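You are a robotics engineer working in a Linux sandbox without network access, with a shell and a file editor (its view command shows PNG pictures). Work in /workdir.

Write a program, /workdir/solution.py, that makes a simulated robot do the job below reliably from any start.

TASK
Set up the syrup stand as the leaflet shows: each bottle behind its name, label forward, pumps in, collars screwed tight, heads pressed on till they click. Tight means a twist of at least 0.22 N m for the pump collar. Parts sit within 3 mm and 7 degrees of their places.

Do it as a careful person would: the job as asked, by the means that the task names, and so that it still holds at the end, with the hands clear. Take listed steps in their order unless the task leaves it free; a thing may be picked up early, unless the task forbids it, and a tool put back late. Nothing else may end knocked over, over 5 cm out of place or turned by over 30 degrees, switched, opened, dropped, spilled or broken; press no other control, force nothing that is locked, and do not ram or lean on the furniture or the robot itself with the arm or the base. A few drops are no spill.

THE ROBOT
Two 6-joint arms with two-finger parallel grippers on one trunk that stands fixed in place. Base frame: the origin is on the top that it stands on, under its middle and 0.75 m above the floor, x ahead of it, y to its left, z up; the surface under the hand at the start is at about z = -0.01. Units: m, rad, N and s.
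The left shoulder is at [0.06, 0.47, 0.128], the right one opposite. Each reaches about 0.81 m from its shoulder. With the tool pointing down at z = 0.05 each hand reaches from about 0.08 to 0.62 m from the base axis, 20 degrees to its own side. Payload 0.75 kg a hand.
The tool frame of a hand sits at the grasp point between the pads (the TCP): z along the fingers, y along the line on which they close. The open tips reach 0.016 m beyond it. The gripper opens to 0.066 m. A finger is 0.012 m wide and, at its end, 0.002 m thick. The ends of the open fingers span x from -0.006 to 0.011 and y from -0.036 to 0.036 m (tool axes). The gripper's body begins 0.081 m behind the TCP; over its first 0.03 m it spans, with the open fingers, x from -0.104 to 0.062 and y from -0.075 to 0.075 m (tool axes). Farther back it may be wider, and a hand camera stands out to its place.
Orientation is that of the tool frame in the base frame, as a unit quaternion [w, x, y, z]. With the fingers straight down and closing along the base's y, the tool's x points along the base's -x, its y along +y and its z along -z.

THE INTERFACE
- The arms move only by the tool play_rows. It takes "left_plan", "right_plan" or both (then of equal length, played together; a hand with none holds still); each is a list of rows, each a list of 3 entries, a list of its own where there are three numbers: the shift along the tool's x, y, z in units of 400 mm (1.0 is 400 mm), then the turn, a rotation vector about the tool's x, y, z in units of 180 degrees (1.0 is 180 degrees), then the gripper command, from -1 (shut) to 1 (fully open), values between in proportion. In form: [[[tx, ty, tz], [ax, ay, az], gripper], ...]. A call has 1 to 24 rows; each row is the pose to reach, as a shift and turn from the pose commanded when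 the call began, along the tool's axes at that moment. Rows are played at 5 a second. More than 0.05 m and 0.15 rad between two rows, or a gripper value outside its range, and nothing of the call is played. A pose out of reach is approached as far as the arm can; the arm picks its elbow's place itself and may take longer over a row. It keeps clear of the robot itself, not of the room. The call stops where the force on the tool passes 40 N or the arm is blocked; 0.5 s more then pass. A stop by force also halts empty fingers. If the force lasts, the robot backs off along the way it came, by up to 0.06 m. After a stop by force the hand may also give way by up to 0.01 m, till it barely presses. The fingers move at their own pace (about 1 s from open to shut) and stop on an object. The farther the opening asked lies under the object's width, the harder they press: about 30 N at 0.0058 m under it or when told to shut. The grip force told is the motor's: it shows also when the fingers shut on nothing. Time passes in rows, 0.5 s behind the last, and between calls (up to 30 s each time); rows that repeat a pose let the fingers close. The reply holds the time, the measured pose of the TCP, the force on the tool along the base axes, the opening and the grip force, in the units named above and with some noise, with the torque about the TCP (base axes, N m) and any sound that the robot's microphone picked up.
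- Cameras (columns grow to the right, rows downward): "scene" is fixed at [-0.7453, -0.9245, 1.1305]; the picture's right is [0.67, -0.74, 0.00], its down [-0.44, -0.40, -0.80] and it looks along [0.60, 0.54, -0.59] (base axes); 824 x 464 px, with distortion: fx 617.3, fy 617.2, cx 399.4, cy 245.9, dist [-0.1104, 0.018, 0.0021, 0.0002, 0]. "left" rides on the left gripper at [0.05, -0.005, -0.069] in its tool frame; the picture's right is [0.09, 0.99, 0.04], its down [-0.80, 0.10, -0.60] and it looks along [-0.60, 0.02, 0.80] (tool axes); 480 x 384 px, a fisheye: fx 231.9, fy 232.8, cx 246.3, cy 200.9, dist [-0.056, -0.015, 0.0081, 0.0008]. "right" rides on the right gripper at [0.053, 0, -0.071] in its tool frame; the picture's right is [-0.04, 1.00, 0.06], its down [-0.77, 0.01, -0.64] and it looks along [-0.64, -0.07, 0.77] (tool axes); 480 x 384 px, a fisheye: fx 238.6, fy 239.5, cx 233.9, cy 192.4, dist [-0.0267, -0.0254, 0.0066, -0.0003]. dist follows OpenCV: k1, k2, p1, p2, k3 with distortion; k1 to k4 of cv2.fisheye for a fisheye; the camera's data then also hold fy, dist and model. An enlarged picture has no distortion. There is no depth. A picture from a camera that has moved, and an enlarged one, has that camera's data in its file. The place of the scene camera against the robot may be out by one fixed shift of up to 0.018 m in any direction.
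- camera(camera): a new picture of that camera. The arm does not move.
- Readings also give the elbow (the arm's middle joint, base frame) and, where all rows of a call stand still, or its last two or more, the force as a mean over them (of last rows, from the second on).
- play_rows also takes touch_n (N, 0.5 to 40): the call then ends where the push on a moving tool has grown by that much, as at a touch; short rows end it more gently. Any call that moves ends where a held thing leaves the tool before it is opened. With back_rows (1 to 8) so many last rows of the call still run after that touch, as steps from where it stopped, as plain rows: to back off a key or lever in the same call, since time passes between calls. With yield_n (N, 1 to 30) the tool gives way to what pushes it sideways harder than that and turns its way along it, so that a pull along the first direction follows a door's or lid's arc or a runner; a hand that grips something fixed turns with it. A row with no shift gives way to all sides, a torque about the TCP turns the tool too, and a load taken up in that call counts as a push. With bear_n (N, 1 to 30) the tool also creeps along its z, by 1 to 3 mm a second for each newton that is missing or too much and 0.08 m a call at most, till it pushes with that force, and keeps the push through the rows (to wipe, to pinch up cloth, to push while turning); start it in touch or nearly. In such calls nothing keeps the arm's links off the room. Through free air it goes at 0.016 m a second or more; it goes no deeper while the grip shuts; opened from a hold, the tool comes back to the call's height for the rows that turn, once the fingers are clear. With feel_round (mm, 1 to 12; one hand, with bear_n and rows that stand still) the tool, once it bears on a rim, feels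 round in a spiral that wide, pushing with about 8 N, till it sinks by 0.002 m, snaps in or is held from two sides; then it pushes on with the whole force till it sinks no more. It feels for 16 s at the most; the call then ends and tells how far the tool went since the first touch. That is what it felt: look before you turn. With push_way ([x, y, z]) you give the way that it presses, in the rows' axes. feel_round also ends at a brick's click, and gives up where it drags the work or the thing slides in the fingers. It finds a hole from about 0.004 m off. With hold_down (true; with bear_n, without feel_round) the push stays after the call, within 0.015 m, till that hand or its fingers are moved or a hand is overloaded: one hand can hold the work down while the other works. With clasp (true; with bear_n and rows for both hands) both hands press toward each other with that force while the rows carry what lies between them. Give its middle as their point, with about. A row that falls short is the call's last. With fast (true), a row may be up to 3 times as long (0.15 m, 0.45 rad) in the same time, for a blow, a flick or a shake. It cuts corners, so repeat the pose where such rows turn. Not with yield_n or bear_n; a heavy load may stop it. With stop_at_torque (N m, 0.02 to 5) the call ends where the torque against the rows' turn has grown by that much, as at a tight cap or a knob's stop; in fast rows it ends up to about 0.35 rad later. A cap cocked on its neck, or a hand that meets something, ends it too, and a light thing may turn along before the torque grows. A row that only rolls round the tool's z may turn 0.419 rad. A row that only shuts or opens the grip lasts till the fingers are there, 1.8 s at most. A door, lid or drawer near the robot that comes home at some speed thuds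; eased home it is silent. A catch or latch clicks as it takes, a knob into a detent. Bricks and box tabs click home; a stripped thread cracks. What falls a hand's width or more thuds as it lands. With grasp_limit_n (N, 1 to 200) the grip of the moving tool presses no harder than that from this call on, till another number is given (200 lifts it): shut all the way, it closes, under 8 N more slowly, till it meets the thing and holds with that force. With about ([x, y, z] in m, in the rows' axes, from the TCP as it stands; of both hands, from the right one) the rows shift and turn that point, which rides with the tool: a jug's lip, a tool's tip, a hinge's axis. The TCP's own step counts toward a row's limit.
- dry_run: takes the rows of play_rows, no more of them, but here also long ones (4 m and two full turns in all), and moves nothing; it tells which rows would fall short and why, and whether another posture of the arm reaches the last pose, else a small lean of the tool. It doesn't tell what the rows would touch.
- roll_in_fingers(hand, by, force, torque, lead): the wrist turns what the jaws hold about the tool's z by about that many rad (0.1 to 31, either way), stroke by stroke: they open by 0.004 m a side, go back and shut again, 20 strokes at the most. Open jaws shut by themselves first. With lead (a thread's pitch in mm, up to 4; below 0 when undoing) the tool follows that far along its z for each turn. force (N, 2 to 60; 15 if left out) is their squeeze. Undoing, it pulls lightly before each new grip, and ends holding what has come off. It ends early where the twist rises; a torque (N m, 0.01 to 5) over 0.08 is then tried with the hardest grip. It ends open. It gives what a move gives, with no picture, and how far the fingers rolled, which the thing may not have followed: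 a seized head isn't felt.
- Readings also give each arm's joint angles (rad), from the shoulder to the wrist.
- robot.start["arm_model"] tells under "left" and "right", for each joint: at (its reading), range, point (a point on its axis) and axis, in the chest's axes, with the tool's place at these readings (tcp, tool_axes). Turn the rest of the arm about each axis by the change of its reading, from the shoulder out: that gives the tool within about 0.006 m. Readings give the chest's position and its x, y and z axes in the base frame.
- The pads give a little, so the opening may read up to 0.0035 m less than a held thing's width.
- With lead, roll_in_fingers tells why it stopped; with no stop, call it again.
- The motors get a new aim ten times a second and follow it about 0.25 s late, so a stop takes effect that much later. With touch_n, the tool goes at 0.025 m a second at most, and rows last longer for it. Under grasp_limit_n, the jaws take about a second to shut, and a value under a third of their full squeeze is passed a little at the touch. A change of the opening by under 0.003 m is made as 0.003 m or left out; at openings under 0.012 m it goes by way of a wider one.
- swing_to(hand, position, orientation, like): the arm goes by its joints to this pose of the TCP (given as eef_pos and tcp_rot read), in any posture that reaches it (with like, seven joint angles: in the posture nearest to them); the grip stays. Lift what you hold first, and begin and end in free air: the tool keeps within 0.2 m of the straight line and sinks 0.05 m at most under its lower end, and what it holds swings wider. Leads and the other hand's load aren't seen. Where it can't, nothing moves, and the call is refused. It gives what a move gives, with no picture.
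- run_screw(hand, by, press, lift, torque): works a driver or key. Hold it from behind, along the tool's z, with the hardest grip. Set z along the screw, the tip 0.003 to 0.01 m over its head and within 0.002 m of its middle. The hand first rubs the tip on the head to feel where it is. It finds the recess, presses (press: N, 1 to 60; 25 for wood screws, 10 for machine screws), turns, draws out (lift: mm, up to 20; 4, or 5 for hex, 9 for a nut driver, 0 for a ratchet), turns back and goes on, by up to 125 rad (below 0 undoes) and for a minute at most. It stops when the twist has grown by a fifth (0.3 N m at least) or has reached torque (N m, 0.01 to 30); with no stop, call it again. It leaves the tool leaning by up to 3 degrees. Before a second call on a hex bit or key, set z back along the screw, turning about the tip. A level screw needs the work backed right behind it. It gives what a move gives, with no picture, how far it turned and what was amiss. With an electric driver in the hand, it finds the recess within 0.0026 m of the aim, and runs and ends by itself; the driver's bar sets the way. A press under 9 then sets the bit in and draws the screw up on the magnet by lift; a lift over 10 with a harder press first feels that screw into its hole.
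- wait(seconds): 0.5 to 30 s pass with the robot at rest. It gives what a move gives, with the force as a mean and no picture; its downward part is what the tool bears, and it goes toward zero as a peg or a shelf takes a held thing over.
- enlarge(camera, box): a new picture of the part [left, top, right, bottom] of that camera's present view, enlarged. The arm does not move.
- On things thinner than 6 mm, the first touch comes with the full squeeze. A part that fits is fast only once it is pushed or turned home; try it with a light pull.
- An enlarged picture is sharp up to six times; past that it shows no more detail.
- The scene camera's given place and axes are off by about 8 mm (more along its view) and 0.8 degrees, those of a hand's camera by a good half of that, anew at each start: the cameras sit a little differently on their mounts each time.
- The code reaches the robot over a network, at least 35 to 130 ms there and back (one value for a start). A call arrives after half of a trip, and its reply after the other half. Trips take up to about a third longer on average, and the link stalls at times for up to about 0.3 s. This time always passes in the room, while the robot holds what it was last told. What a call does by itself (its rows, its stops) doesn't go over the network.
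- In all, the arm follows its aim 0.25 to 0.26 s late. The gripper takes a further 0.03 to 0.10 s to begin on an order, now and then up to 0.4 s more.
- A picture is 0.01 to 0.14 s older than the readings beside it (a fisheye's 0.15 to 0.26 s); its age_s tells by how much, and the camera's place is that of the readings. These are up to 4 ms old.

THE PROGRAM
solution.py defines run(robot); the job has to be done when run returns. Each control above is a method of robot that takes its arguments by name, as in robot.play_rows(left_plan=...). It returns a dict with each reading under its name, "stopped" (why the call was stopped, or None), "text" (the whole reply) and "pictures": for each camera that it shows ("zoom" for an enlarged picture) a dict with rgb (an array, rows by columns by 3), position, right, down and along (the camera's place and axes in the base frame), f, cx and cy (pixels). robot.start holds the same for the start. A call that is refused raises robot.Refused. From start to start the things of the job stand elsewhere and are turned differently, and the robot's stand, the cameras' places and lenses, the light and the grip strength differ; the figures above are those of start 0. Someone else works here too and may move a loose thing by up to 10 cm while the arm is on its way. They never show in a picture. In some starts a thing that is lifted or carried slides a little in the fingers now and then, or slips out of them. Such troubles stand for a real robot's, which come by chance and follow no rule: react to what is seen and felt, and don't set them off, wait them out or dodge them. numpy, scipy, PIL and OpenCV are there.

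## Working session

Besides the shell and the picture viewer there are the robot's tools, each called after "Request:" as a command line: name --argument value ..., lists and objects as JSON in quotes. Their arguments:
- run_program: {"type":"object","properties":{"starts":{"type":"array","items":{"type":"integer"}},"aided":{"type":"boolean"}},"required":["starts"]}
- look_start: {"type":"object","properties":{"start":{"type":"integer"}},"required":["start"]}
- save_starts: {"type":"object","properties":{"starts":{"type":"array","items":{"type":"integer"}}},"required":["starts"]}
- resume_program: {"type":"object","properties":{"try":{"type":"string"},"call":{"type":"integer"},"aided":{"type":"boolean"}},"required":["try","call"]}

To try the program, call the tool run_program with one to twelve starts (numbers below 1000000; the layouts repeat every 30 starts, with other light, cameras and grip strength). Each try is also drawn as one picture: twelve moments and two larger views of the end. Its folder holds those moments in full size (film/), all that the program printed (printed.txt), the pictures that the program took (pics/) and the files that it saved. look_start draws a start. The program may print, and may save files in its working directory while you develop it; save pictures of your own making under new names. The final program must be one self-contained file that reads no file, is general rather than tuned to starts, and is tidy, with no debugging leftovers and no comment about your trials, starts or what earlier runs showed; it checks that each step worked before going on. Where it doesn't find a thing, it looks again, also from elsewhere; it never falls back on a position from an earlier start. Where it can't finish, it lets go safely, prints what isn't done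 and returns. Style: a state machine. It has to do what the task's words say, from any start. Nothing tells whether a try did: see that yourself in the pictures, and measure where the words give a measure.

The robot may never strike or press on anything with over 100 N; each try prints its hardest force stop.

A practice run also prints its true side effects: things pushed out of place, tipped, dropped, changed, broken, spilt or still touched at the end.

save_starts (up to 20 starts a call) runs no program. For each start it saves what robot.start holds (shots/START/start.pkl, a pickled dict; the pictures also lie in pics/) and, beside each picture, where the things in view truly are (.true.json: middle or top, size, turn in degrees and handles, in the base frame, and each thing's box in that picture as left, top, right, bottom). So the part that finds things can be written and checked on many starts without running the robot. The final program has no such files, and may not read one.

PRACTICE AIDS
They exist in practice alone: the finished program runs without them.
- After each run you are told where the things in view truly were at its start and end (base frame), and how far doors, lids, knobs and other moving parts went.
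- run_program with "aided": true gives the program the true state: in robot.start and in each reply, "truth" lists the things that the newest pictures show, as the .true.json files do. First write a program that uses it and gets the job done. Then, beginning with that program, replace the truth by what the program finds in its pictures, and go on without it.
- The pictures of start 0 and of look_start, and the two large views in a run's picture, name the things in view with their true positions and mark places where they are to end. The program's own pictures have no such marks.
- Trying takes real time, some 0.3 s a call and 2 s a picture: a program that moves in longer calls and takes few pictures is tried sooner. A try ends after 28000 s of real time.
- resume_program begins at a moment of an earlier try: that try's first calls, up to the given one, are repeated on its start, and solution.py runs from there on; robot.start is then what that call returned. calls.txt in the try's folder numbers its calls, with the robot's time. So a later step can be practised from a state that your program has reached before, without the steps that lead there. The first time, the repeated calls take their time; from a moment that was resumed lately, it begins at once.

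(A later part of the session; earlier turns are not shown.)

```bash
cd /workdir && cat src/1_geometry.py src/2_arm.py
```

```text
import collections
import contextlib
import itertools

import cv2
import numpy as np
from scipy.ndimage import gaussian_filter1d
from scipy.spatial.transform import Rotation

# ------------------------------------------------------------------ geometry

MM = 0.001
DEG = np.pi / 180
EX, EY, EZ = np.eye(3)
DOWN = np.diag([-1.0, 1.0, -1.0])
norm = np.linalg.norm


class Trouble(Exception):
    """A step did not go as it should."""


def unit(v):
    return v / (norm(v, axis=-1, keepdims=True) + 1e-12)


def wrap(angle):
    return (angle + np.pi) % (2 * np.pi) - np.pi


def heading(v):
    return np.arctan2(v[1], v[0])


def level(angle):
    """The level unit vector of a heading."""
    return np.array([np.cos(angle), np.sin(angle), 0.0])


def eased(count):
    """Shares of a way that begin and end slowly."""
    return (1 - np.cos(np.pi * np.arange(1, count + 1) / count)) / 2


def corners(middle, size):
    return np.add(middle, np.array(list(itertools.product((-0.5, 0.5), repeat=3))) * size)


def rotm(vector):
    return cv2.Rodrigues(np.asarray(vector, float))[0]


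def rotv(matrix):
    return Rotation.from_matrix(matrix).as_rotvec()


def rz(angle):
    return rotm(EZ * angle)


class Pose:
    """A rigid frame: its origin p and its axes R (as columns)."""

    def __init__(self, p=(0, 0, 0), R=None):
        self.p = np.array(p, float)
        self.R = np.eye(3) if R is None else R

    def __matmul__(self, other):
        return Pose(self.p + self.R @ other.p, self.R @ other.R)

    def __call__(self, points):
        return np.asarray(points, float) @ self.R.T + self.p

    def inv(self):
        return Pose(-self.R.T @ self.p, self.R.T)

    def moved(self, shift, turn=(0, 0, 0)):
        """Shifted along, and turned in place about, the outer axes."""
        return Pose(self.p + shift, rotm(turn) @ self.R)

    def raised(self, height):
        return Pose(self.p + height * EZ, self.R)

    def turned(self, angles):
        """A list of this pose, turned about its own z by each of the angles."""
        return [self @ Pose(R=rz(angle)) for angle in angles]

    def to(self, other):
        """The shift and turn (six numbers) that lead to the other pose."""
        return np.r_[other.p - self.p, rotv(other.R @ self.R.T)]

    def upright(self):
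        return Pose(self.p, rz(self.yaw))

    @property
    def yaw(self):
        return np.arctan2(self.R[1, 0] - self.R[0, 1], self.R[0, 0] + self.R[1, 1])

    @property
    def tilt(self):
        return np.arccos(np.clip(self.R[2, 2], -1, 1))


def line(start, end, pace):
    """Poses that ease along a straight line, about pace apart."""
    way = start.to(end)
    count = int(max(norm(way[:3]) / pace, norm(way[3:]) / 0.09)) + 2
    return [start.moved(share * way[:3], share * way[3:]) for share in eased(count)]


def tool_rot(yaw, pitch=0.0, bank=0.0):
    """Tool axes: the camera faces yaw; the fingers lean that way by pitch and to the left by bank."""
    return rz(yaw) @ rotm([bank, -pitch, 0.0]) @ DOWN


def tool_angles(R):
    yaw = Pose(R=R @ DOWN).yaw
    lean = rotv(rz(-yaw) @ R @ DOWN)
    return np.array([yaw, -lean[1], lean[0]])


# ---------------------------------------------------------------------- arms

JOINTS = [0, 1, 3, 4, 5, 6]
JOINT_AXES = [EZ, EY, EY, EX, EY, EX]
FLANGE = np.array([[0.0, 0, 1], [0, 1, 0], [-1, 0, 0]])
FULL_GAP = 0.066
# The joints' stiffness (N m a rad), how far gravity draws them from their aims, and how far friction holds them back.
STIFFNESS = np.array([200, 290, 270, 90, 110, 40])
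SAG = np.array([0, -22.5, -10, 8, -1, 0]) * 1e-3
FRICTION, FRICTION_OF_LOAD = 2e-3, 0.52
# What is calibrated of an arm: joint offsets, shift and turn of the camera, sag of four joints, lean of the base.
ARM_ERROR_SPREAD = np.r_[np.array([2, 1, 1, 4, 4, 4]) * DEG, [5 * MM] * 3, [0.45 * DEG] * 3, [0.3 * DEG] * 6]


class Link:
    """The connection to the robot, with its latest readings."""

    def __init__(self, robot):
        self.robot = robot
        self.readings = robot.start

    def call(self, control, **arguments):
        try:
            reply = getattr(self.robot, control)(**arguments)
        except self.robot.Refused as refusal:
            raise Trouble(f"{control} was refused: {refusal}") from None
        if "time_s" in reply:
            self.readings = reply
        return reply


def camera_pose(picture):
    axes = np.array([picture["right"], picture["down"], picture["along"]]).T
    return Pose(picture["position"], Rotation.from_matrix(axes).as_matrix())


def gravity_loads(q):
    """How much of its greatest gravity load each joint bears, roughly."""
    upper, fore = np.cos(np.cumsum(q[1:3]))
    hand = np.cos(q[4]) * fore - np.sin(q[4]) * np.cos(q[3]) * np.sin(q[1] + q[2])
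    return np.array([0, 0.7 * upper + 0.45 * fore + 0.1 * hand, fore + 0.2 * hand, np.sin(q[4]) * np.sin(q[3]) * fore, hand, 0])


class Arm:
    """One arm. Poses given to and by it are true poses: the calibrated errors are taken off here."""

    def __init__(self, link, name):
        self.link, self.name = link, name
        start = link.robot.start
        model, chest = start["arm_model"][name], np.array(start["chest position"])
        points = np.array(model["point"]) + chest
        tool = Pose(model["tcp"] + chest, Rotation.from_matrix(np.array(model["tool_axes"]).T).as_matrix())
        self.shoulder = points[1]
        self.side = np.sign(self.shoulder[1])
        self.lengths = [0, norm(points[3] - points[1]), norm(points[5] - points[3]), 0, 0, norm(tool.p - points[5])]
        q = self.inverse(tool)
        self.signs = np.sign((self.chain(q)[2] * np.array(model["axis"])[JOINTS]).sum(1))
        self.zero = q - self.signs * np.array(model["at"])[JOINTS]
        self.limits = np.sort(self.zero + self.signs * np.array(model["range"])[JOINTS].T, axis=0)
        self.told_mount = tool.inv() @ camera_pose(start["pictures"][name])
        self.errors = np.zeros(len(ARM_ERROR_SPREAD))
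        self.aim, self.bias = tool, np.zeros(6)
        self.opening = FULL_GAP
        self.held, self.in_hand = None, None

    # kinematics

    def chain(self, q):
        """The tool's pose, and a point and the axis of each joint."""
        p, R, points, axes = self.shoulder, np.eye(3), [], []
        for angle, axis, length in zip(q, JOINT_AXES, self.lengths):
            points.append(p)
            axes.append(R @ axis)
            R = R @ rotm(axis * angle)
            p = p + length * R[:, 0]
        return Pose(p, R @ FLANGE), np.array(points), np.array(axes)

    def forward(self, q):
        return self.chain(q)[0]

    def wrist(self, pose):
        return pose.p - self.lengths[5] * pose.R[:, 2] - self.shoulder

    def drawn_in(self, pose):
        """The pose, brought toward the shoulder if it is too far."""
        wrist = self.wrist(pose)
        reach = np.sqrt(max((0.977 * sum(self.lengths[1:3])) ** 2 - wrist[2] ** 2, 0))
        return pose.moved(min(0, reach - norm(wrist[:2])) * level(heading(wrist)))

    def inverse(self, pose):
        """Joint angles with the elbow up; the elbow is straight where the pose is too far."""
        upper, fore = self.lengths[1:3]
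        wrist = self.wrist(pose)
        elbow = np.arccos(np.clip((wrist @ wrist - upper**2 - fore**2) / (2 * upper * fore), -1, 1))
        waist = heading(wrist)
        lift = -np.arctan2(wrist[2], norm(wrist[:2])) - np.arctan2(fore * np.sin(elbow), upper + fore * np.cos(elbow))
        W = (rz(waist) @ rotm(EY * (lift + elbow))).T @ pose.R @ FLANGE.T
        return np.array([waist, lift, elbow, np.arctan2(W[1, 0], -W[2, 0]),
                         np.arccos(np.clip(W[0, 0], -1, 1)), np.arctan2(W[0, 1], W[0, 2])])

    def jacobian(self, q, point):
        _, points, axes = self.chain(q)
        return np.vstack([np.cross(axes, point - points).T, axes.T])

    def ease(self, pose):
        """How far (rad) the pose is from a joint's limit, a straight elbow or a straight wrist."""
        q = self.inverse(pose)
        read = q - self.errors[:6]
        return min((read - self.limits[0]).min() - 0.06, (self.limits[1] - read).min() - 0.06,
                   q[2] - 0.42, q[4] - 0.4, 1.4 - abs(q[3]))

    def true_forward(self, q, errors=None):
        """Where the tool truly is at these readings."""
        errors = self.errors if errors is None else errors
        tool = self.forward(q + errors[:6] + np.r_[0, errors[12:16], 0] * gravity_loads(q))
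        lean = rotm(np.r_[errors[16:], 0])
        return Pose(self.shoulder - lean @ self.shoulder, lean) @ tool

    def readings_for(self, pose):
        q = self.inverse(pose)
        guess = q - self.errors[:6]
        return guess + wrap(q - self.inverse(self.true_forward(guess)))

    def mount(self, errors=None):
        """The camera's true pose in the tool frame."""
        errors = self.errors if errors is None else errors
        return self.told_mount.moved(errors[6:9], errors[9:12])

    def camera_joints(self, told):
        """The joint readings that go with the told pose of the camera."""
        return self.inverse(told @ self.told_mount.inv())

    # readings

    def reading(self, what):
        return np.array(self.link.readings[f"{self.name}_{what}"], float)

    def joints(self):
        """The joint readings, refined by the finer reading of the tool's place."""
        q = self.zero + self.signs * self.reading("joint angles")[JOINTS]
        told = Pose(self.reading("eef_pos"), Rotation.from_quat(np.roll(self.reading("tcp_rot"), -1)).as_matrix())
        weight = np.repeat([6.0, 0.6], 3)
        J = self.jacobian(q, told.p) * weight[:, None]
        return q + np.linalg.solve(J.T @ J + np.eye(6), J.T @ (self.forward(q).to(told) * weight))

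    def pose(self):
        return self.true_forward(self.joints())

    def gap(self):
        return float(self.reading("finger_gap"))

    # motion

    def send(self, aims, **options):
        """Plays motor aims (poses) as rows. Gives why the robot stopped, or None."""
        poses = []
        for aim in aims:
            last = poses[-1] if poses else self.aim
            step = last.to(aim)
            count = int(max(norm(step[:3]) / 0.048, norm(step[3:]) / 0.145)) + 1
            poses += [last.moved(*np.split(step * (i + 1) / count, 2)) for i in range(count)]
        grip = float(np.clip(2 * self.opening / FULL_GAP - 1, -1, 1))
        for first in range(0, len(poses), 24):
            steps = [self.aim.inv() @ pose for pose in poses[first:first + 24]]
            rows = [[(step.p / 0.4).tolist(), (rotv(step.R) / np.pi).tolist(), grip] for step in steps]
            reply = self.link.call("play_rows", **{f"{self.name}_plan": rows}, **options)
            self.aim = self.aim @ steps[-1]
            self.aim.R = Rotation.from_matrix(self.aim.R).as_matrix()
            if reply["stopped"] or "out of reach" in reply["text"]:
                self.anchor()
                return reply["stopped"] or "out of reach"
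        return None

    def anchor(self):
        """Gives the motors a known aim that holds the arm where it is."""
        q, like = self.joints(), np.zeros(7)
        like[JOINTS] = self.signs * (q - self.zero)
        self.aim, self.bias = self.forward(q), np.zeros(6)
        aim = self.forward(q + self.lead(q, 0))
        with contextlib.suppress(Trouble):
            self.link.call("swing_to", hand=self.name, position=aim.p.tolist(), like=like.tolist(),
                           orientation=np.roll(Rotation.from_matrix(aim.R).as_quat(), 1).tolist())
            self.aim = aim

    def lead(self, q, ways, push=0.0):
        """How far the aims lie ahead of joints that move in some ways (-1 to 1), while the tool pushes down (N)."""
        weight = WEIGHTS.get(self.held.kind, 0) if self.held else 0
        sag = SAG * gravity_loads(q) + self.jacobian(q, self.forward(q).p)[2] * (weight - push) / STIFFNESS
        return sag + ways * (FRICTION + FRICTION_OF_LOAD * abs(sag)) + self.bias

    def drive(self, path, push=0.0, learn=0.5, **options):
        """Leads the joints along a path of readings. A share of the miss at its end is made up for from then on."""
        last, ways, aims = self.joints(), np.zeros(6), []
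        for q in path:
            ways = np.clip(ways + (q - last) / 0.0012, -1, 1)
            aims.append(self.forward(q + self.lead(q, ways, push)))
            last = q
        stopped = self.send(aims, **options)
        if not stopped:
            self.bias = np.clip(self.bias + learn * (last - self.joints()), -0.015, 0.015)
        return stopped

    def follow(self, poses, **options):
        return self.drive([self.readings_for(pose) for pose in poses], **options)

    def sweep(self, start, end):
        """Poses on a way round the shoulder on which the tool keeps its lean."""
        ends = []
        for pose in (start, end):
            q, (yaw, pitch, bank) = self.inverse(pose), tool_angles(pose.R)
            wrist = self.wrist(pose)
            ends.append(np.array([q[0], norm(wrist[:2]), wrist[2], q[0] - q[5] + wrap(yaw - q[0] + q[5]), pitch, bank]))
        poses = []
        for share in eased(int(max(norm(end.p - start.p) / 0.022, norm((ends[1] - ends[0])[3:]) / 0.1)) + 2):
            waist, out, up, *angles = ends[0] + share * (ends[1] - ends[0])
            R = tool_rot(*angles)
            poses.append(Pose(self.shoulder + out * level(waist) + up * EZ + self.lengths[5] * R[:, 2], R))
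        return poses

    def swing(self, start, end):
        """Poses on the way that the joints go most simply."""
        first, last = self.inverse(start), self.inverse(end)
        count = int(max(norm(end.p - start.p) / 0.032, abs(last - first).max() / 0.1)) + 2
        return [self.forward(first + share * (last - first)) for share in eased(count)]

    def move(self, goal, pace=0.015):
        """Goes through free air on a straight line."""
        self.insist(self.follow(line(self.pose(), goal, pace)))

    def insist(self, stopped):
        if stopped:
            raise Trouble(f"the {self.name} arm was stopped: {stopped}")

    def off(self, goal, point):
        """The shift of a point of the tool, and the turn, that lead to the goal."""
        pose = self.pose()
        return np.r_[goal(point) - pose(point), pose.to(goal)[3:]]

    def nudge(self, goal, point, rise, **options):
        """A small move that brings a point of the tool in line with its place at the goal, while it rises or sinks."""
        weight = 1 / np.array([0.2 * MM, 0.2 * MM, 3 * MM, 0.4 * DEG, 0.4 * DEG, 0.4 * DEG])
        effort = 1 / np.array([0.02, 0.002, 0.004, 0.02, 0.02, 0.03])
        q, off = self.joints(), self.off(goal, point) * [1, 1, 0, 1, 1, 1]
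        J = self.jacobian(q + self.errors[:6], self.pose()(point))
        weighted = J * weight[:, None]
        step = np.linalg.solve(weighted.T @ weighted + np.diag(effort**2), weighted.T @ (off * weight))
        step += np.linalg.solve(J, np.r_[rise * EZ, 0, 0, 0])
        shares = np.linspace(0, 1, 3 + int(abs(rise) / (3 * MM)))[1:]
        self.insist(self.drive([q + share * step for share in shares], **options))

    def settle(self, goal, point, within=0.5 * MM, tries=6):
        for _ in range(tries):
            off = self.off(goal, point)
            rise = off[2] if abs(off[2]) > within + MM else 0.0
            if norm(off[:2]) < within and not rise and norm(off[3:]) < 0.8 * DEG:
                return
            self.nudge(goal, point, rise, learn=0.35)

    def lower(self, goal, point, push=3.0, step=4 * MM, free=np.inf):
        """Goes down in steps to the goal, or till it is borne against a push (N). Gives the height that is left.

        Nothing is met higher than free above the goal.
        """
        height, pushing = -self.off(goal, point)[2], 0.0
        while height > MM and pushing <= push:
            before, down = height, np.clip(height, 2 * MM, step)
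            self.nudge(goal, point, -down, push=pushing, learn=0.35 * (height - down > free))
            height = -self.off(goal, point)[2]
            pushing = pushing + push / 2 if before - height < 0.3 * down else 0.0
        return height

    def grip(self, opening, **options):
        """Moves the fingers to an opening (m); 0 shuts them with all their force."""
        self.opening = opening
        return self.send([self.aim] * 3, **options)
```

```bash
cd /workdir && cat src/3_vision.py src/4_shapes.py
```

```text
# -------------------------------------------------------------------- seeing


def sample(image, pixels):
    """The image's values at an array of pixel places; zero outside of it."""
    shape = pixels.shape[:-1]
    flat = pixels.reshape(-1, 2).astype(np.float32)
    grid = np.vstack([flat, np.zeros((-len(flat) % 256 or 256, 2), np.float32)]).reshape(-1, 256, 2)
    values = cv2.remap(image, grid, None, cv2.INTER_LINEAR)
    return values.reshape(-1, *image.shape[2:])[:len(flat)].reshape(shape + image.shape[2:])


def project(lens, points):
    """Pixel places of points that are given in the camera's frame."""
    x, y, z = np.moveaxis(points, -1, 0)
    if lens.get("model") == "fisheye":
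        radius = np.hypot(x, y) + 1e-12
        angle = np.minimum(np.arctan2(radius, z), 1.5)
        scale = angle * np.polyval(np.r_[lens["dist"][::-1], 1], angle**2) / radius
    else:
        scale = 1 / np.maximum(z, 1e-3)
    return np.stack([lens["cx"] + lens["f"] * scale * x, lens["cy"] + lens.get("fy", lens["f"]) * scale * y], -1)


class View:
    """A picture from a hand's camera, with the camera's true pose."""

    def __init__(self, arm, picture):
        self.arm, self.lens = arm, picture
        self.joints = arm.camera_joints(camera_pose(picture))
        self.tool = arm.true_forward(self.joints)
        self.camera = self.tool @ arm.mount()
        self.rgb = np.asarray(picture["rgb"], np.float32)
        self.free = np.ones(self.rgb.shape[:2], np.float32)
        if picture.get("model") == "fisheye":
            v, u = np.indices(self.free.shape)
            self.free[np.hypot(u - picture["cx"], v - picture["cy"]) > 0.98 * picture["f"]] = 0
        for piece in finger_pieces(arm.gap()):
            self.hide(self.tool(piece))

    def pixels(self, points):
        return project(self.lens, self.camera.inv()(points))

    def hide(self, body):
        """Takes what a convex body, given by its corners, covers out of use."""
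        points = self.camera.inv()((body[:, None] + body[None]).reshape(-1, 3) / 2)
        points = points[unit(points)[:, 2] > 0.15]
        if len(points) > 2:
            cv2.fillConvexPoly(self.free, cv2.convexHull(project(self.lens, points).astype(np.int32)), 0)

    def shows(self, pixels):
        return sample(self.free, pixels) > 0.99

    def density(self, point):
        """Pixels to the metre at a point."""
        return norm(self.pixels(point + MM * self.camera.R[:, 0]) - self.pixels(point)) / MM

    def balanced(self):
        """The picture in shares of the table's colour."""
        pixels = self.rgb[::3, ::3][self.free[::3, ::3] > 0]
        pixels = pixels[pixels.min(1) >= np.percentile(pixels.min(1), 45)]
        return cv2.GaussianBlur(self.rgb, (0, 0), 0.7) / (np.median(pixels, axis=0) + 1)

    def across(self, edges):
        """Pixel places of edge samples and the directions across them, from the inner side out."""
        at = self.pixels(edges[:, :3])
        along = self.pixels(edges[:, :3] + 1e-4 * edges[:, 3:6]) - at
        out = self.pixels(edges[:, :3] + 1e-4 * edges[:, 6:9]) - at
        normal = unit(along[:, ::-1] * [-1, 1])
        return at, normal * np.where((normal * out).sum(1) < 0, -1, 1)[:, None]

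    def find_edges(self, edges, reach):
        """Looks across each sample for its change of colour. Gives places, directions, seen, found."""
        at, normal = self.across(edges)
        offsets = np.arange(-np.ceil(reach) - 3, np.ceil(reach) + 3.1, 0.5)
        line = at[:, None] + offsets[None, :, None] * normal[:, None]
        colours = sample(self.rgb, line)
        for side in (-1.2, 1.2):
            colours += sample(self.rgb, line + side * (normal[:, ::-1] * [-1, 1])[:, None])
        slope = 2 * gaussian_filter1d(colours, 1.8, axis=1, order=1) / (gaussian_filter1d(colours, 8, axis=1) + 24)
        strength = edge_strength(slope, edges[:, None, 9:12])
        usable = cv2.erode(self.shows(line).astype(np.uint8), np.ones((1, 11), np.uint8), borderValue=0) > 0
        best = (strength * usable * np.exp(-0.5 * (offsets / reach) ** 2))[:, 1:-1].argmax(1) + 1
        row = np.arange(len(edges))
        before, peak, after = (strength[row, best + i] for i in (-1, 0, 1))
        offset = offsets[best] + 0.25 * np.clip((before - after) / np.minimum(before - 2 * peak + after, -1e-9), -2, 2)
        seen = usable[:, len(offsets) // 2]
        found = seen & usable[row, best] & (peak > np.maximum(0.05 * norm(edges[:, 9:12], axis=1), 0.012))
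        return at + offset[:, None] * normal, normal, seen, found

    def edge_score(self, edges, shifts, blur):
        """How well the edges match the picture under each of the shifts."""
        logs = cv2.GaussianBlur(np.log(self.rgb + 8), (0, 0), blur)
        free = cv2.erode(self.free, np.ones((int(2 * blur) | 1,) * 2))[..., None]
        at, normal = self.across(edges)
        places = self.pixels(edges[:, None, :3] + shifts[None])
        slope = sum(sample(cv2.Sobel(logs, -1, 1 - i, i) * free, places) * normal[:, i, None, None] for i in (0, 1))
        full = np.maximum(norm(edges[:, None, 9:12], axis=2), 0.2) * 1.6 / blur
        return np.clip(edge_strength(slope, edges[:, None, 9:12]) / full, -1, 1).sum(0)


def look(arm):
    return View(arm, arm.link.call("camera", camera=arm.name)["pictures"][arm.name])


def zoom(arm, points, margin=6):
    """An enlarged view that takes in the points."""
    lens = arm.link.robot.start["pictures"][arm.name]
    size = np.array(lens["rgb"].shape[1::-1])
    pixels = project(lens, (arm.pose() @ arm.mount()).inv()(points))
    low = np.clip(pixels.min(0) - margin, 0, size - 40)
    high = np.clip(pixels.max(0) + margin, low + 40, size)
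    reply = arm.link.call("enlarge", camera=arm.name, box=[int(value) for value in (*low, *high)])
    return View(arm, reply["pictures"]["zoom"])


def edge_strength(slope, step):
    """The slope's part along the expected step of colour; all of it where none is expected."""
    return np.where(step.any(-1), (slope * unit(step)).sum(-1), 0.8 * norm(slope, axis=-1))


def placed_edges(outline, pose, scale, view):
    """The edges of an outline that face the camera, in the base frame."""
    edges = outline(pose.inv()(view.camera.p) / scale)
    return np.hstack([pose(scale * edges[:, :3]), edges[:, 3:6] @ pose.R.T, edges[:, 6:9] @ pose.R.T, edges[:, 9:]])


def search(outline, scale, view, poses, reach, count=1, axes=(EX, EY), steps=10):
    """The poses that match best, each unlike the others, of some poses under a grid of shifts along two axes."""
    line = np.linspace(-reach, reach, 2 * steps + 1)
    shifts = np.array([a * axes[0] + b * axes[1] for a in line for b in line if np.hypot(a, b) <= reach * 1.05])
    blur = max(1.2, 0.6 * view.density(placed_edges(outline, poses[0], scale, view)[:, :3].mean(0)) * reach / steps)
    scores = np.array([view.edge_score(placed_edges(outline, pose, scale, view), shifts, blur) for pose in poses])
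    found = []
    for _ in range(count):
        pose, shift = np.unravel_index(scores.argmax(), scores.shape)
        found.append(poses[pose].moved(shifts[shift]))
        scores[:, norm(shifts - shifts[shift], axis=1) < 1.5 * reach / steps] = -np.inf
    return found


class Fit:
    """Lays an outline on the edges in some views.

    spread: how far the pose may stray from the guess, along and about the axes. Results: pose, match (the
    share of the visible outline that lies on edges), support (their count) and information.
    """

    def __init__(self, outline, scale, views, guess, spread, reach=3 * MM, axes=(EX, EY, EZ)):
        self.pose = guess
        root = np.kron(np.eye(2), axes) / spread
        prior = root @ root.T
        for share in (1, 0.7, 0.45, 0.3, 0.2, 0.2):
            marks = []
            for view in views:
                edges = placed_edges(outline, self.pose, scale, view)
                pixels = max(2.5, max(share * reach, 0.55 * MM) * view.density(self.pose.p))
                at, normal, seen, found = view.find_edges(edges, pixels)
                marks.append((view, self.pose.inv()(edges[found, :3]), at[found], normal[found], pixels, seen.sum()))
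            for _ in range(3):
                miss, J, tolerance = (np.concatenate(part) for part in zip(*(self.misses(*m[:5]) for m in marks)))
                weight = 1 / (tolerance**2 + miss**2) / (1 + (miss / (3 * tolerance)) ** 2)
                self.information = J.T @ (J * weight[:, None])
                step = np.linalg.solve(self.information + prior, J.T @ (miss * weight) + prior @ self.pose.to(guess))
                self.pose = self.pose.moved(step[:3], step[3:])
        self.support = int((abs(miss) < 1.8 * tolerance).sum())
        self.match = self.support / max(sum(mark[5] for mark in marks), 30)

    def misses(self, view, points, at, normal, pixels):
        points = self.pose(points)
        here = view.pixels(points)
        slope = np.stack([((view.pixels(points + 1e-5 * axis) - here) * normal).sum(1) / 1e-5 for axis in np.eye(3)], 1)
        J = np.hstack([slope, np.cross(points - self.pose.p, slope)])
        return ((at - here) * normal).sum(1), J, np.full(len(points), pixels / 4)


def soft(value, start, end):
    """A ramp from 0 at start to 1 at end."""
    return np.clip((value - start) / (end - start), 0, 1).astype(np.float32)


def hues(balanced):
    """How much each pixel looks like each flavour's colour, like gold, black, grey and steel, and how light it is."""
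    red, green, blue = np.moveaxis(np.log(balanced + 0.06), -1, 0)
    lightness = balanced.max(-1)
    return {"vanilla": soft(green - blue, 0.2, 0.45) * soft(red - green, -0.25, -0.1) * soft(red - green, 0.5, 0.35)
            * soft(green - blue - (red - green), 0.05, 0.25),
            "cherry": soft(red - green, 0.25, 0.55) * soft(green - blue, 0.3, 0.15),
            "mint": soft(green - red, 0.18, 0.42) * soft(green - blue, 0.05, 0.2),
            "gold": soft(green - blue, 0.15, 0.4) * soft(green - blue - (red - green), 0, 0.15),
            "black": soft(lightness, 0.62, 0.38) * soft(red - blue, 0.5, 0.3),
            "grey": soft(abs(lightness - 0.7), 0.35, 0.18) * soft(abs(red - green) + abs(blue - green), 0.2, 0.12),
            "steel": soft(blue - red, -0.04, 0.12),
            "light": lightness.astype(np.float32)}


class Chart:
    """A level grid over the table, on which views are laid."""

    def __init__(self, views, low=(-0.1, -0.62), high=(0.72, 0.55), cell=2 * MM):
        self.low, self.cell = np.array(low), cell
        self.xy = np.stack(np.meshgrid(*(np.arange(a, b, cell) for a, b in zip(low, high)), indexing="ij"), -1)
        self.views, self.layers = [(view, view.balanced()) for view in views], {}
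        self.likely = np.ones(self.xy.shape[:2])

    def layer(self, hue, height):
        """A hue in the mean of the views at one height: what truly lies that high comes out sharp."""
        if height not in self.layers:
            points = np.dstack([self.xy, np.full(self.xy.shape[:2], height)])
            total = weights = 0.002
            for view, colours in self.views:
                pixels = view.pixels(points)
                weight = (view.shows(pixels) * unit(view.camera.p - points)[..., 2] ** 4)[..., None]
                total, weights = total + weight * sample(colours, pixels), weights + weight
            self.layers[height] = hues(total / weights)
        return self.layers[height][hue]

    def around(self, layer, inner, outer):
        """The mean of a layer over a ring around each cell."""
        radii = self.cell * norm(np.indices((41, 41)) - 20, axis=0)
        kernel = ((radii >= inner) & (radii <= outer)).astype(np.float32)
        return cv2.filter2D(layer, -1, kernel / kernel.sum())

    def along(self, layer, yaw, ahead, aside):
        """The mean of a layer over a rectangle, given by two ranges, that is turned about each cell."""
        reach = int(np.hypot(abs(np.array(ahead)).max(), abs(np.array(aside)).max()) / self.cell) + 1
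        x, y = np.tensordot(rz(-yaw)[:2, :2], self.cell * (np.indices((2 * reach + 1,) * 2) - reach), 1)
        kernel = ((x >= ahead[0]) & (x <= ahead[1]) & (y >= aside[0]) & (y <= aside[1])).astype(np.float32)
        return cv2.filter2D(layer, -1, kernel / kernel.sum())

    def peaks(self, score, least, apart=0.025):
        """The scores and places of the peaks, the highest first."""
        score, found = score * self.likely, []
        while score.max() > least and len(found) < 10:
            found.append((score.max(), self.xy.reshape(-1, 2)[score.argmax()]))
            score[norm(self.xy - found[-1][1], axis=2) < apart] = least
        return found


# -------------------------------------------------------------------- shapes
# Sizes are those of a set of scale 1; the scale is measured. An edge sample is a row of twelve
# numbers: its place, its direction, the way out of the face, and the step of colour met that way.

FLAVOURS = ("vanilla", "cherry", "mint")
PAINT = {"table": (1, 1, 1), "wood": (0.52, 0.38, 0.28), "pocket": (0.2, 0.17, 0.15), "gold": (0.9, 0.7, 0.3),
         "vanilla": (1.17, 1.0, 0.25), "cherry": (0.9, 0.23, 0.23), "mint": (0.27, 0.8, 0.47)}
STAND_HEIGHT = 0.031
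STAND_TOP = (0.2395, 0.0973)
PITCH = 0.078
POCKET_SIDE, POCKET_Y = 0.0513, 0.0087
PLATE, PLATE_Y = (0.0628, 0.0212), -0.0339
BOTTLE_HEIGHT, BOTTLE_HALF = 0.116, 0.0248
SYRUP_TOP, SYRUP_HALF, SYRUP_CORNER = 0.0805, 0.0231, 0.0095
LABEL_BANDS, LABEL_HALF = (0.0313, 0.0473, 0.0637, 0.0785), 0.0125
NECK_FOOT, NECK_RADIUS, MOUTH_RADIUS = 0.103, 0.0134, 0.00977
NECK_PROFILE = np.array([(13.35, 104.6), (13.35, 113)]) * MM
PUMP_HEIGHT, PUMP_STEP, PUMP_SEAT = 0.1446, 0.1255, 0.103
PUMP_PROFILE = np.array([(3.4, 0), (3.4, 60.7), (9.15, 70.6), (9.15, 103), (12.7, 103), (12.7, 105), (7.6, 105), (7.6, 124),
                         (6.1, 125.5), (5.2, 125.5), (5.2, 134.9), (3.6, 134.9), (3.6, 143.4), (2.5, 144.6)]) * MM
HOLDER_HEIGHT, HOLDER_TOP, HOLDER_FOOT, HOLDER_PITCH = 0.114, (0.169, 0.0376), (0.176, 0.068), 0.0526
COLLAR_HEIGHT, COLLAR_ROOF, COLLAR_RADIUS, COLLAR_HOLE = 0.0163, 0.0143, 0.0169, 0.008
COLLAR_PROFILE = np.array([(17.05, -0.3), (16.87, 14)]) * MM
HEAD_HEIGHT, HEAD_SOCKET, HEAD_RADIUS = 0.0205, 0.01, 0.0122
HEAD_PROFILE = np.array([(11.2, 0.7), (11.46, 20.5)]) * MM
SPOUT, SPOUT_RADIUS = np.array([(0, -12, 15.9), (0, -32.2, 15), (0, -39.3, 9.9)]) * MM, 0.0031
WEIGHTS = {"bottle": 3.0}
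ANY_STEP = np.zeros(3)


def colour_step(inner, outer):
    return np.log(np.add(PAINT[outer], 0.1)) - np.log(np.add(PAINT[inner], 0.1))


def hue_step(inner):
    """The step from a colour to a grey of the same brightness."""
    step = colour_step(inner, "table")
    return step - step.mean()


def stroke(start, end, count, out, step):
    start, end = np.array(start, float), np.array(end, float)
    shares = np.linspace(0.1, 0.9, count)[:, None]
    return np.hstack([start + shares * (end - start), np.tile(np.r_[unit(end - start), out, step], (count, 1))])


def frame(middle, size, step, spacing=0.005, axes=(EX, EY)):
    """The four sides of a rectangle."""
    sides = []
    for i, sign in itertools.product((0, 1), (-1, 1)):
        centre, half = middle + sign * axes[i] * size[i] / 2, axes[1 - i] * size[1 - i] / 2
        sides.append(stroke(centre - half, centre + half, max(2, int(size[1 - i] / spacing)), sign * axes[i], step))
    return np.vstack(sides)


def ring(radius, height, step, count=32):
    angles = np.arange(count) * 2 * np.pi / count
    out = np.stack([np.cos(angles), np.sin(angles), 0 * angles], 1)
    return np.hstack([radius * out + height * EZ, np.cross(EZ, out), out, np.tile(step, (count, 1))])


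def facing(edges, eye):
    """How squarely the way out of each sample points at the eye."""
    return (unit(eye - edges[:, :3]) * edges[:, 6:9]).sum(1)


def flanks(start, end, radius, eye, step, spacing=0.003):
    """The two sides of a round rod as the eye sees them."""
    axis = unit(end - start)
    to_eye = eye - start - (eye - start) @ axis * axis
    if norm(to_eye) < 2 * radius:
        return np.zeros((0, 12))
    near = radius / norm(to_eye)
    outs = [near * unit(to_eye) + sign * np.sqrt(1 - near**2) * np.cross(axis, unit(to_eye)) for sign in (-1, 1)]
    count = 2 + int(norm(end - start) * norm(to_eye) / norm(eye - start) / spacing)
    return np.vstack([stroke(start + radius * out, end + radius * out, count, out, step) for out in outs])


def drum(profile, eye, step):
    """The silhouette, from above, of a body between two rings."""
    foot, top = (ring(radius, height, step, 48) for radius, height in profile)
    sides = flanks(profile[0, 1] * EZ, profile[1, 1] * EZ, profile[:, 0].mean(), eye, step)
    sides[:, :2] = sides[:, 6:8] * np.interp(sides[:, 2:3], profile[:, 1], profile[:, 0])
    return np.vstack([top[facing(top, eye) < 0], foot[facing(foot, eye) > 0], sides])


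def covered(points, eye, profile, way=1):
    """Whether a turned body lies before the points as the eye sees them, or with way -1 behind them."""
    rays = points[:, None] + way * np.geomspace(0.8 * MM, 0.13, 70)[:, None] * unit(eye - points)[:, None]
    radii = np.interp(rays[..., 2], profile[:, 1], profile[:, 0], left=0, right=0)
    return (norm(rays[..., :2], axis=2) < radii - 0.1 * MM).any(1)


def stand_outline(order):
    """The stand's top: its origin is the middle of it, and the name plates lie toward -y."""
    inner = []
    for slot, flavour in enumerate(order):
        x = (slot - 1) * PITCH
        inner.append(frame(np.array([x, POCKET_Y, 0]), (POCKET_SIDE,) * 2, colour_step("pocket", "wood")))
        inner.append(frame(np.array([x, PLATE_Y, 0]), PLATE, colour_step(flavour, "wood"), 0.004))
    rim = frame(np.zeros(3), STAND_TOP, colour_step("wood", "table"), 0.006)

    def outline(eye):
        return np.vstack(inner + [rim[facing(rim, eye) < -0.1]])
    return outline


def bottle_outline(flavour, foot=0.01):
    """The syrup in a bottle, and the neck against it. Origin: the middle of the foot; the label faces -y."""
    step, flat = hue_step(flavour), SYRUP_HALF - SYRUP_CORNER
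    bends = ring(SYRUP_CORNER, SYRUP_TOP, step, 24)[1::2]
    bends[:, :2] += flat * np.sign(bends[:, :2])
    sides = frame(SYRUP_TOP * EZ, (2 * flat,) * 2, step, 0.0025)
    sides[:, :3] += SYRUP_CORNER * sides[:, 6:9]
    surface = np.vstack([bends, sides])
    neck = np.array([(NECK_RADIUS + MM, NECK_FOOT), (NECK_RADIUS + MM, BOTTLE_HEIGHT)])

    def outline(eye):
        posts = np.vstack([flanks(np.r_[xy, foot], np.r_[xy, SYRUP_TOP], SYRUP_CORNER, eye, step)
                           for xy in itertools.product((-flat, flat), repeat=2)])
        labelled = (posts[:, 1] < 0) & (posts[:, 2] > 0.03)
        posts = posts[(posts[:, :2] * posts[:, 6:8] > 0).all(1) & ~labelled]
        body = np.vstack([surface[facing(surface, eye) < 0.12], posts])
        lip, throat = ring(MOUTH_RADIUS, BOTTLE_HEIGHT, step), ring(MOUTH_RADIUS, NECK_FOOT, step)
        mouth = np.vstack([lip[norm(sighted(lip, eye, NECK_FOOT), axis=1) < MOUTH_RADIUS],
                           throat[norm(sighted(throat, eye, BOTTLE_HEIGHT), axis=1) < MOUTH_RADIUS],
                           drum(NECK_PROFILE, eye, -step)])
        on_syrup = norm(sighted(mouth, eye, SYRUP_TOP), 4, axis=1) < SYRUP_HALF - 1.5 * MM
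        return np.vstack([body[~covered(body[:, :3], eye, neck)], mouth[on_syrup]])
    return outline


def labelled_bottle_outline(flavour):
    plain, step = bottle_outline(flavour), colour_step(flavour, "table")
    bands = np.vstack([stroke((-LABEL_HALF, -BOTTLE_HALF, z), (LABEL_HALF, -BOTTLE_HALF, z), 8, way * EZ, step + 0.2)
                       for z, way in zip(LABEL_BANDS, (1, -1, 1, -1))])

    def outline(eye):
        return np.vstack([plain(eye), bands[unit(eye - bands[:, :3])[:, 1] < -0.2]])
    return outline


def sighted(edges, eye, height):
    """Where the lines of sight through the samples pass a height."""
    rays = edges[:, :3] - eye
    return eye[:2] + rays[:, :2] * (height - eye[2]) / rays[:, 2:]


def pump_outline(eye, lowest=0.0):
    """A pump from some height up. Origin: the end of its tube."""
    parts = [ring(radius, height, ANY_STEP, int(6 + 2.2 * radius / MM)) for radius, height in PUMP_PROFILE[np.r_[0, 5:14]]]
    parts += [flanks(low[1] * EZ, high[1] * EZ, low[0], eye, ANY_STEP, 0.002)
              for low, high in zip(PUMP_PROFILE, PUMP_PROFILE[1:]) if low[0] == high[0]]
    edges = np.vstack(parts)
    return edges[(edges[:, 2] >= lowest) & ~covered(edges[:, :3], eye, PUMP_PROFILE)]


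def seated_pump_outline(eye):
    return pump_outline(eye, PUMP_SEAT)


def collar_outline(eye):
    """Origin: the middle of the collar's open foot."""
    hole = ring(COLLAR_HOLE, COLLAR_HEIGHT, -hue_step("gold"))
    return np.vstack([drum(COLLAR_PROFILE, eye, hue_step("gold")), hole[facing(hole, eye) > 0]])


def head_outline(eye):
    """Origin: the middle of the head's foot; the spout points along -y."""
    step = np.full(3, 0.6)
    body = drum(HEAD_PROFILE, eye, step)
    spout = np.vstack([flanks(start, end, SPOUT_RADIUS, eye, step, 0.002) for start, end in zip(SPOUT, SPOUT[1:])])
    x, y = sighted(body, eye, SPOUT[0, 2]).T
    profile = np.array([(HEAD_RADIUS + MM, 0), (HEAD_RADIUS + MM, HEAD_HEIGHT)])
    lost = covered(spout[:, :3], eye, profile) | covered(spout[:, :3], eye, profile, -1)
    return np.vstack([body[(y > 0) | (abs(x) > 1.6 * SPOUT_RADIUS)], spout[~lost]])


def post(radius, low, high, half=(0, 0), middle=(0, 0)):
    """An upright solid with a rounded rectangle for its section: middle, half sizes, rounding."""
    return np.r_[middle, (low + high) / 2, half, (high - low) / 2, radius]


SOLIDS = {
    "stand": [post(0, -STAND_HEIGHT, 0, np.divide(STAND_TOP, 2))],
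    "holder": [post(0, 0, HOLDER_HEIGHT, np.divide(HOLDER_TOP, 2)), post(0, 0, 0.004, np.divide(HOLDER_FOOT, 2))],
    "bottle": [post(0.0098, 0, 0.09, (0.015, 0.015)), post(0.021, 0.09, 0.099), post(NECK_RADIUS, 0.099, BOTTLE_HEIGHT)],
    "pump": [post(0.0034, 0, 0.065), post(0.0092, 0.065, PUMP_SEAT), post(0.0127, PUMP_SEAT, 0.105),
             post(0.0076, 0.105, 0.125), post(0.0052, 0.125, PUMP_HEIGHT)],
    "collar": [post(COLLAR_RADIUS, 0, COLLAR_HEIGHT)],
    "head": [post(HEAD_RADIUS, 0, HEAD_HEIGHT), post(SPOUT_RADIUS, 0.008, 0.019, (0, 0.013), (0, -0.025))],
}

# Sections through a finger in the tool frame (mm): z, x from and to, y from and to beyond half the gap.
FINGER = np.array([(16, -1.5, 8.5, 0, 2.6), (-25, -17, 18, 4, 20), (-38, -23, 26, 5, 27), (-50, -28, 31, 5, 29),
                   (-62, -20, 20, 5, 29), (-76, -20, 20, 5, 29)]) * MM


def finger_pieces(gap, rim=0.7 * MM):
    """The corners of convex pieces that cover the fingers."""
    sections = [np.array([(x, y + gap / 2, z + rim) for x in (x0 - rim, x1 + rim) for y in (y0 - rim, y1 + rim)])
                for z, x0, x1, y0, y1 in FINGER]
    return [np.vstack(pair) * [1, side, 1] for pair in zip(sections, sections[1:]) for side in (-1, 1)]


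def lattice(low, high, spacing=0.013):
    """Points over the faces of a box."""
    lines = [np.linspace(a, b, int((b - a) / spacing) + 2) for a, b in zip(low, high)]
    points = np.array(list(itertools.product(*lines)))
    return points[((points == low) | (points == high)).any(1)]


# The rail, the motor, the housing that stands out in front, and the camera.
HAND_BODY = np.vstack([lattice((-0.02, -0.077, -0.101), (0.02, 0.077, -0.076), 0.016),
                       lattice((-0.04, -0.035, -0.23), (0.03, 0.035, -0.11), 0.04),
                       lattice((-0.112, -0.025, -0.142), (-0.055, 0.025, -0.098), 0.018),
                       lattice((0.042, -0.009, -0.096), (0.063, 0.009, -0.07))])
FINGER_POINTS = np.array([(x, y, z) for section in zip(FINGER, FINGER[1:])
                          for z, x0, x1, y0, y1 in np.linspace(*section, int((section[0][0] - section[1][0]) / 0.007) + 1,
                                                               endpoint=False)
                          for x in (x0, (x0 + x1) / 2, x1) for y in (y0, y1)])


def hand_points(gap):
    finger = FINGER_POINTS + gap / 2 * EY
    return np.vstack([finger, finger * [1, -1, 1], HAND_BODY])
```

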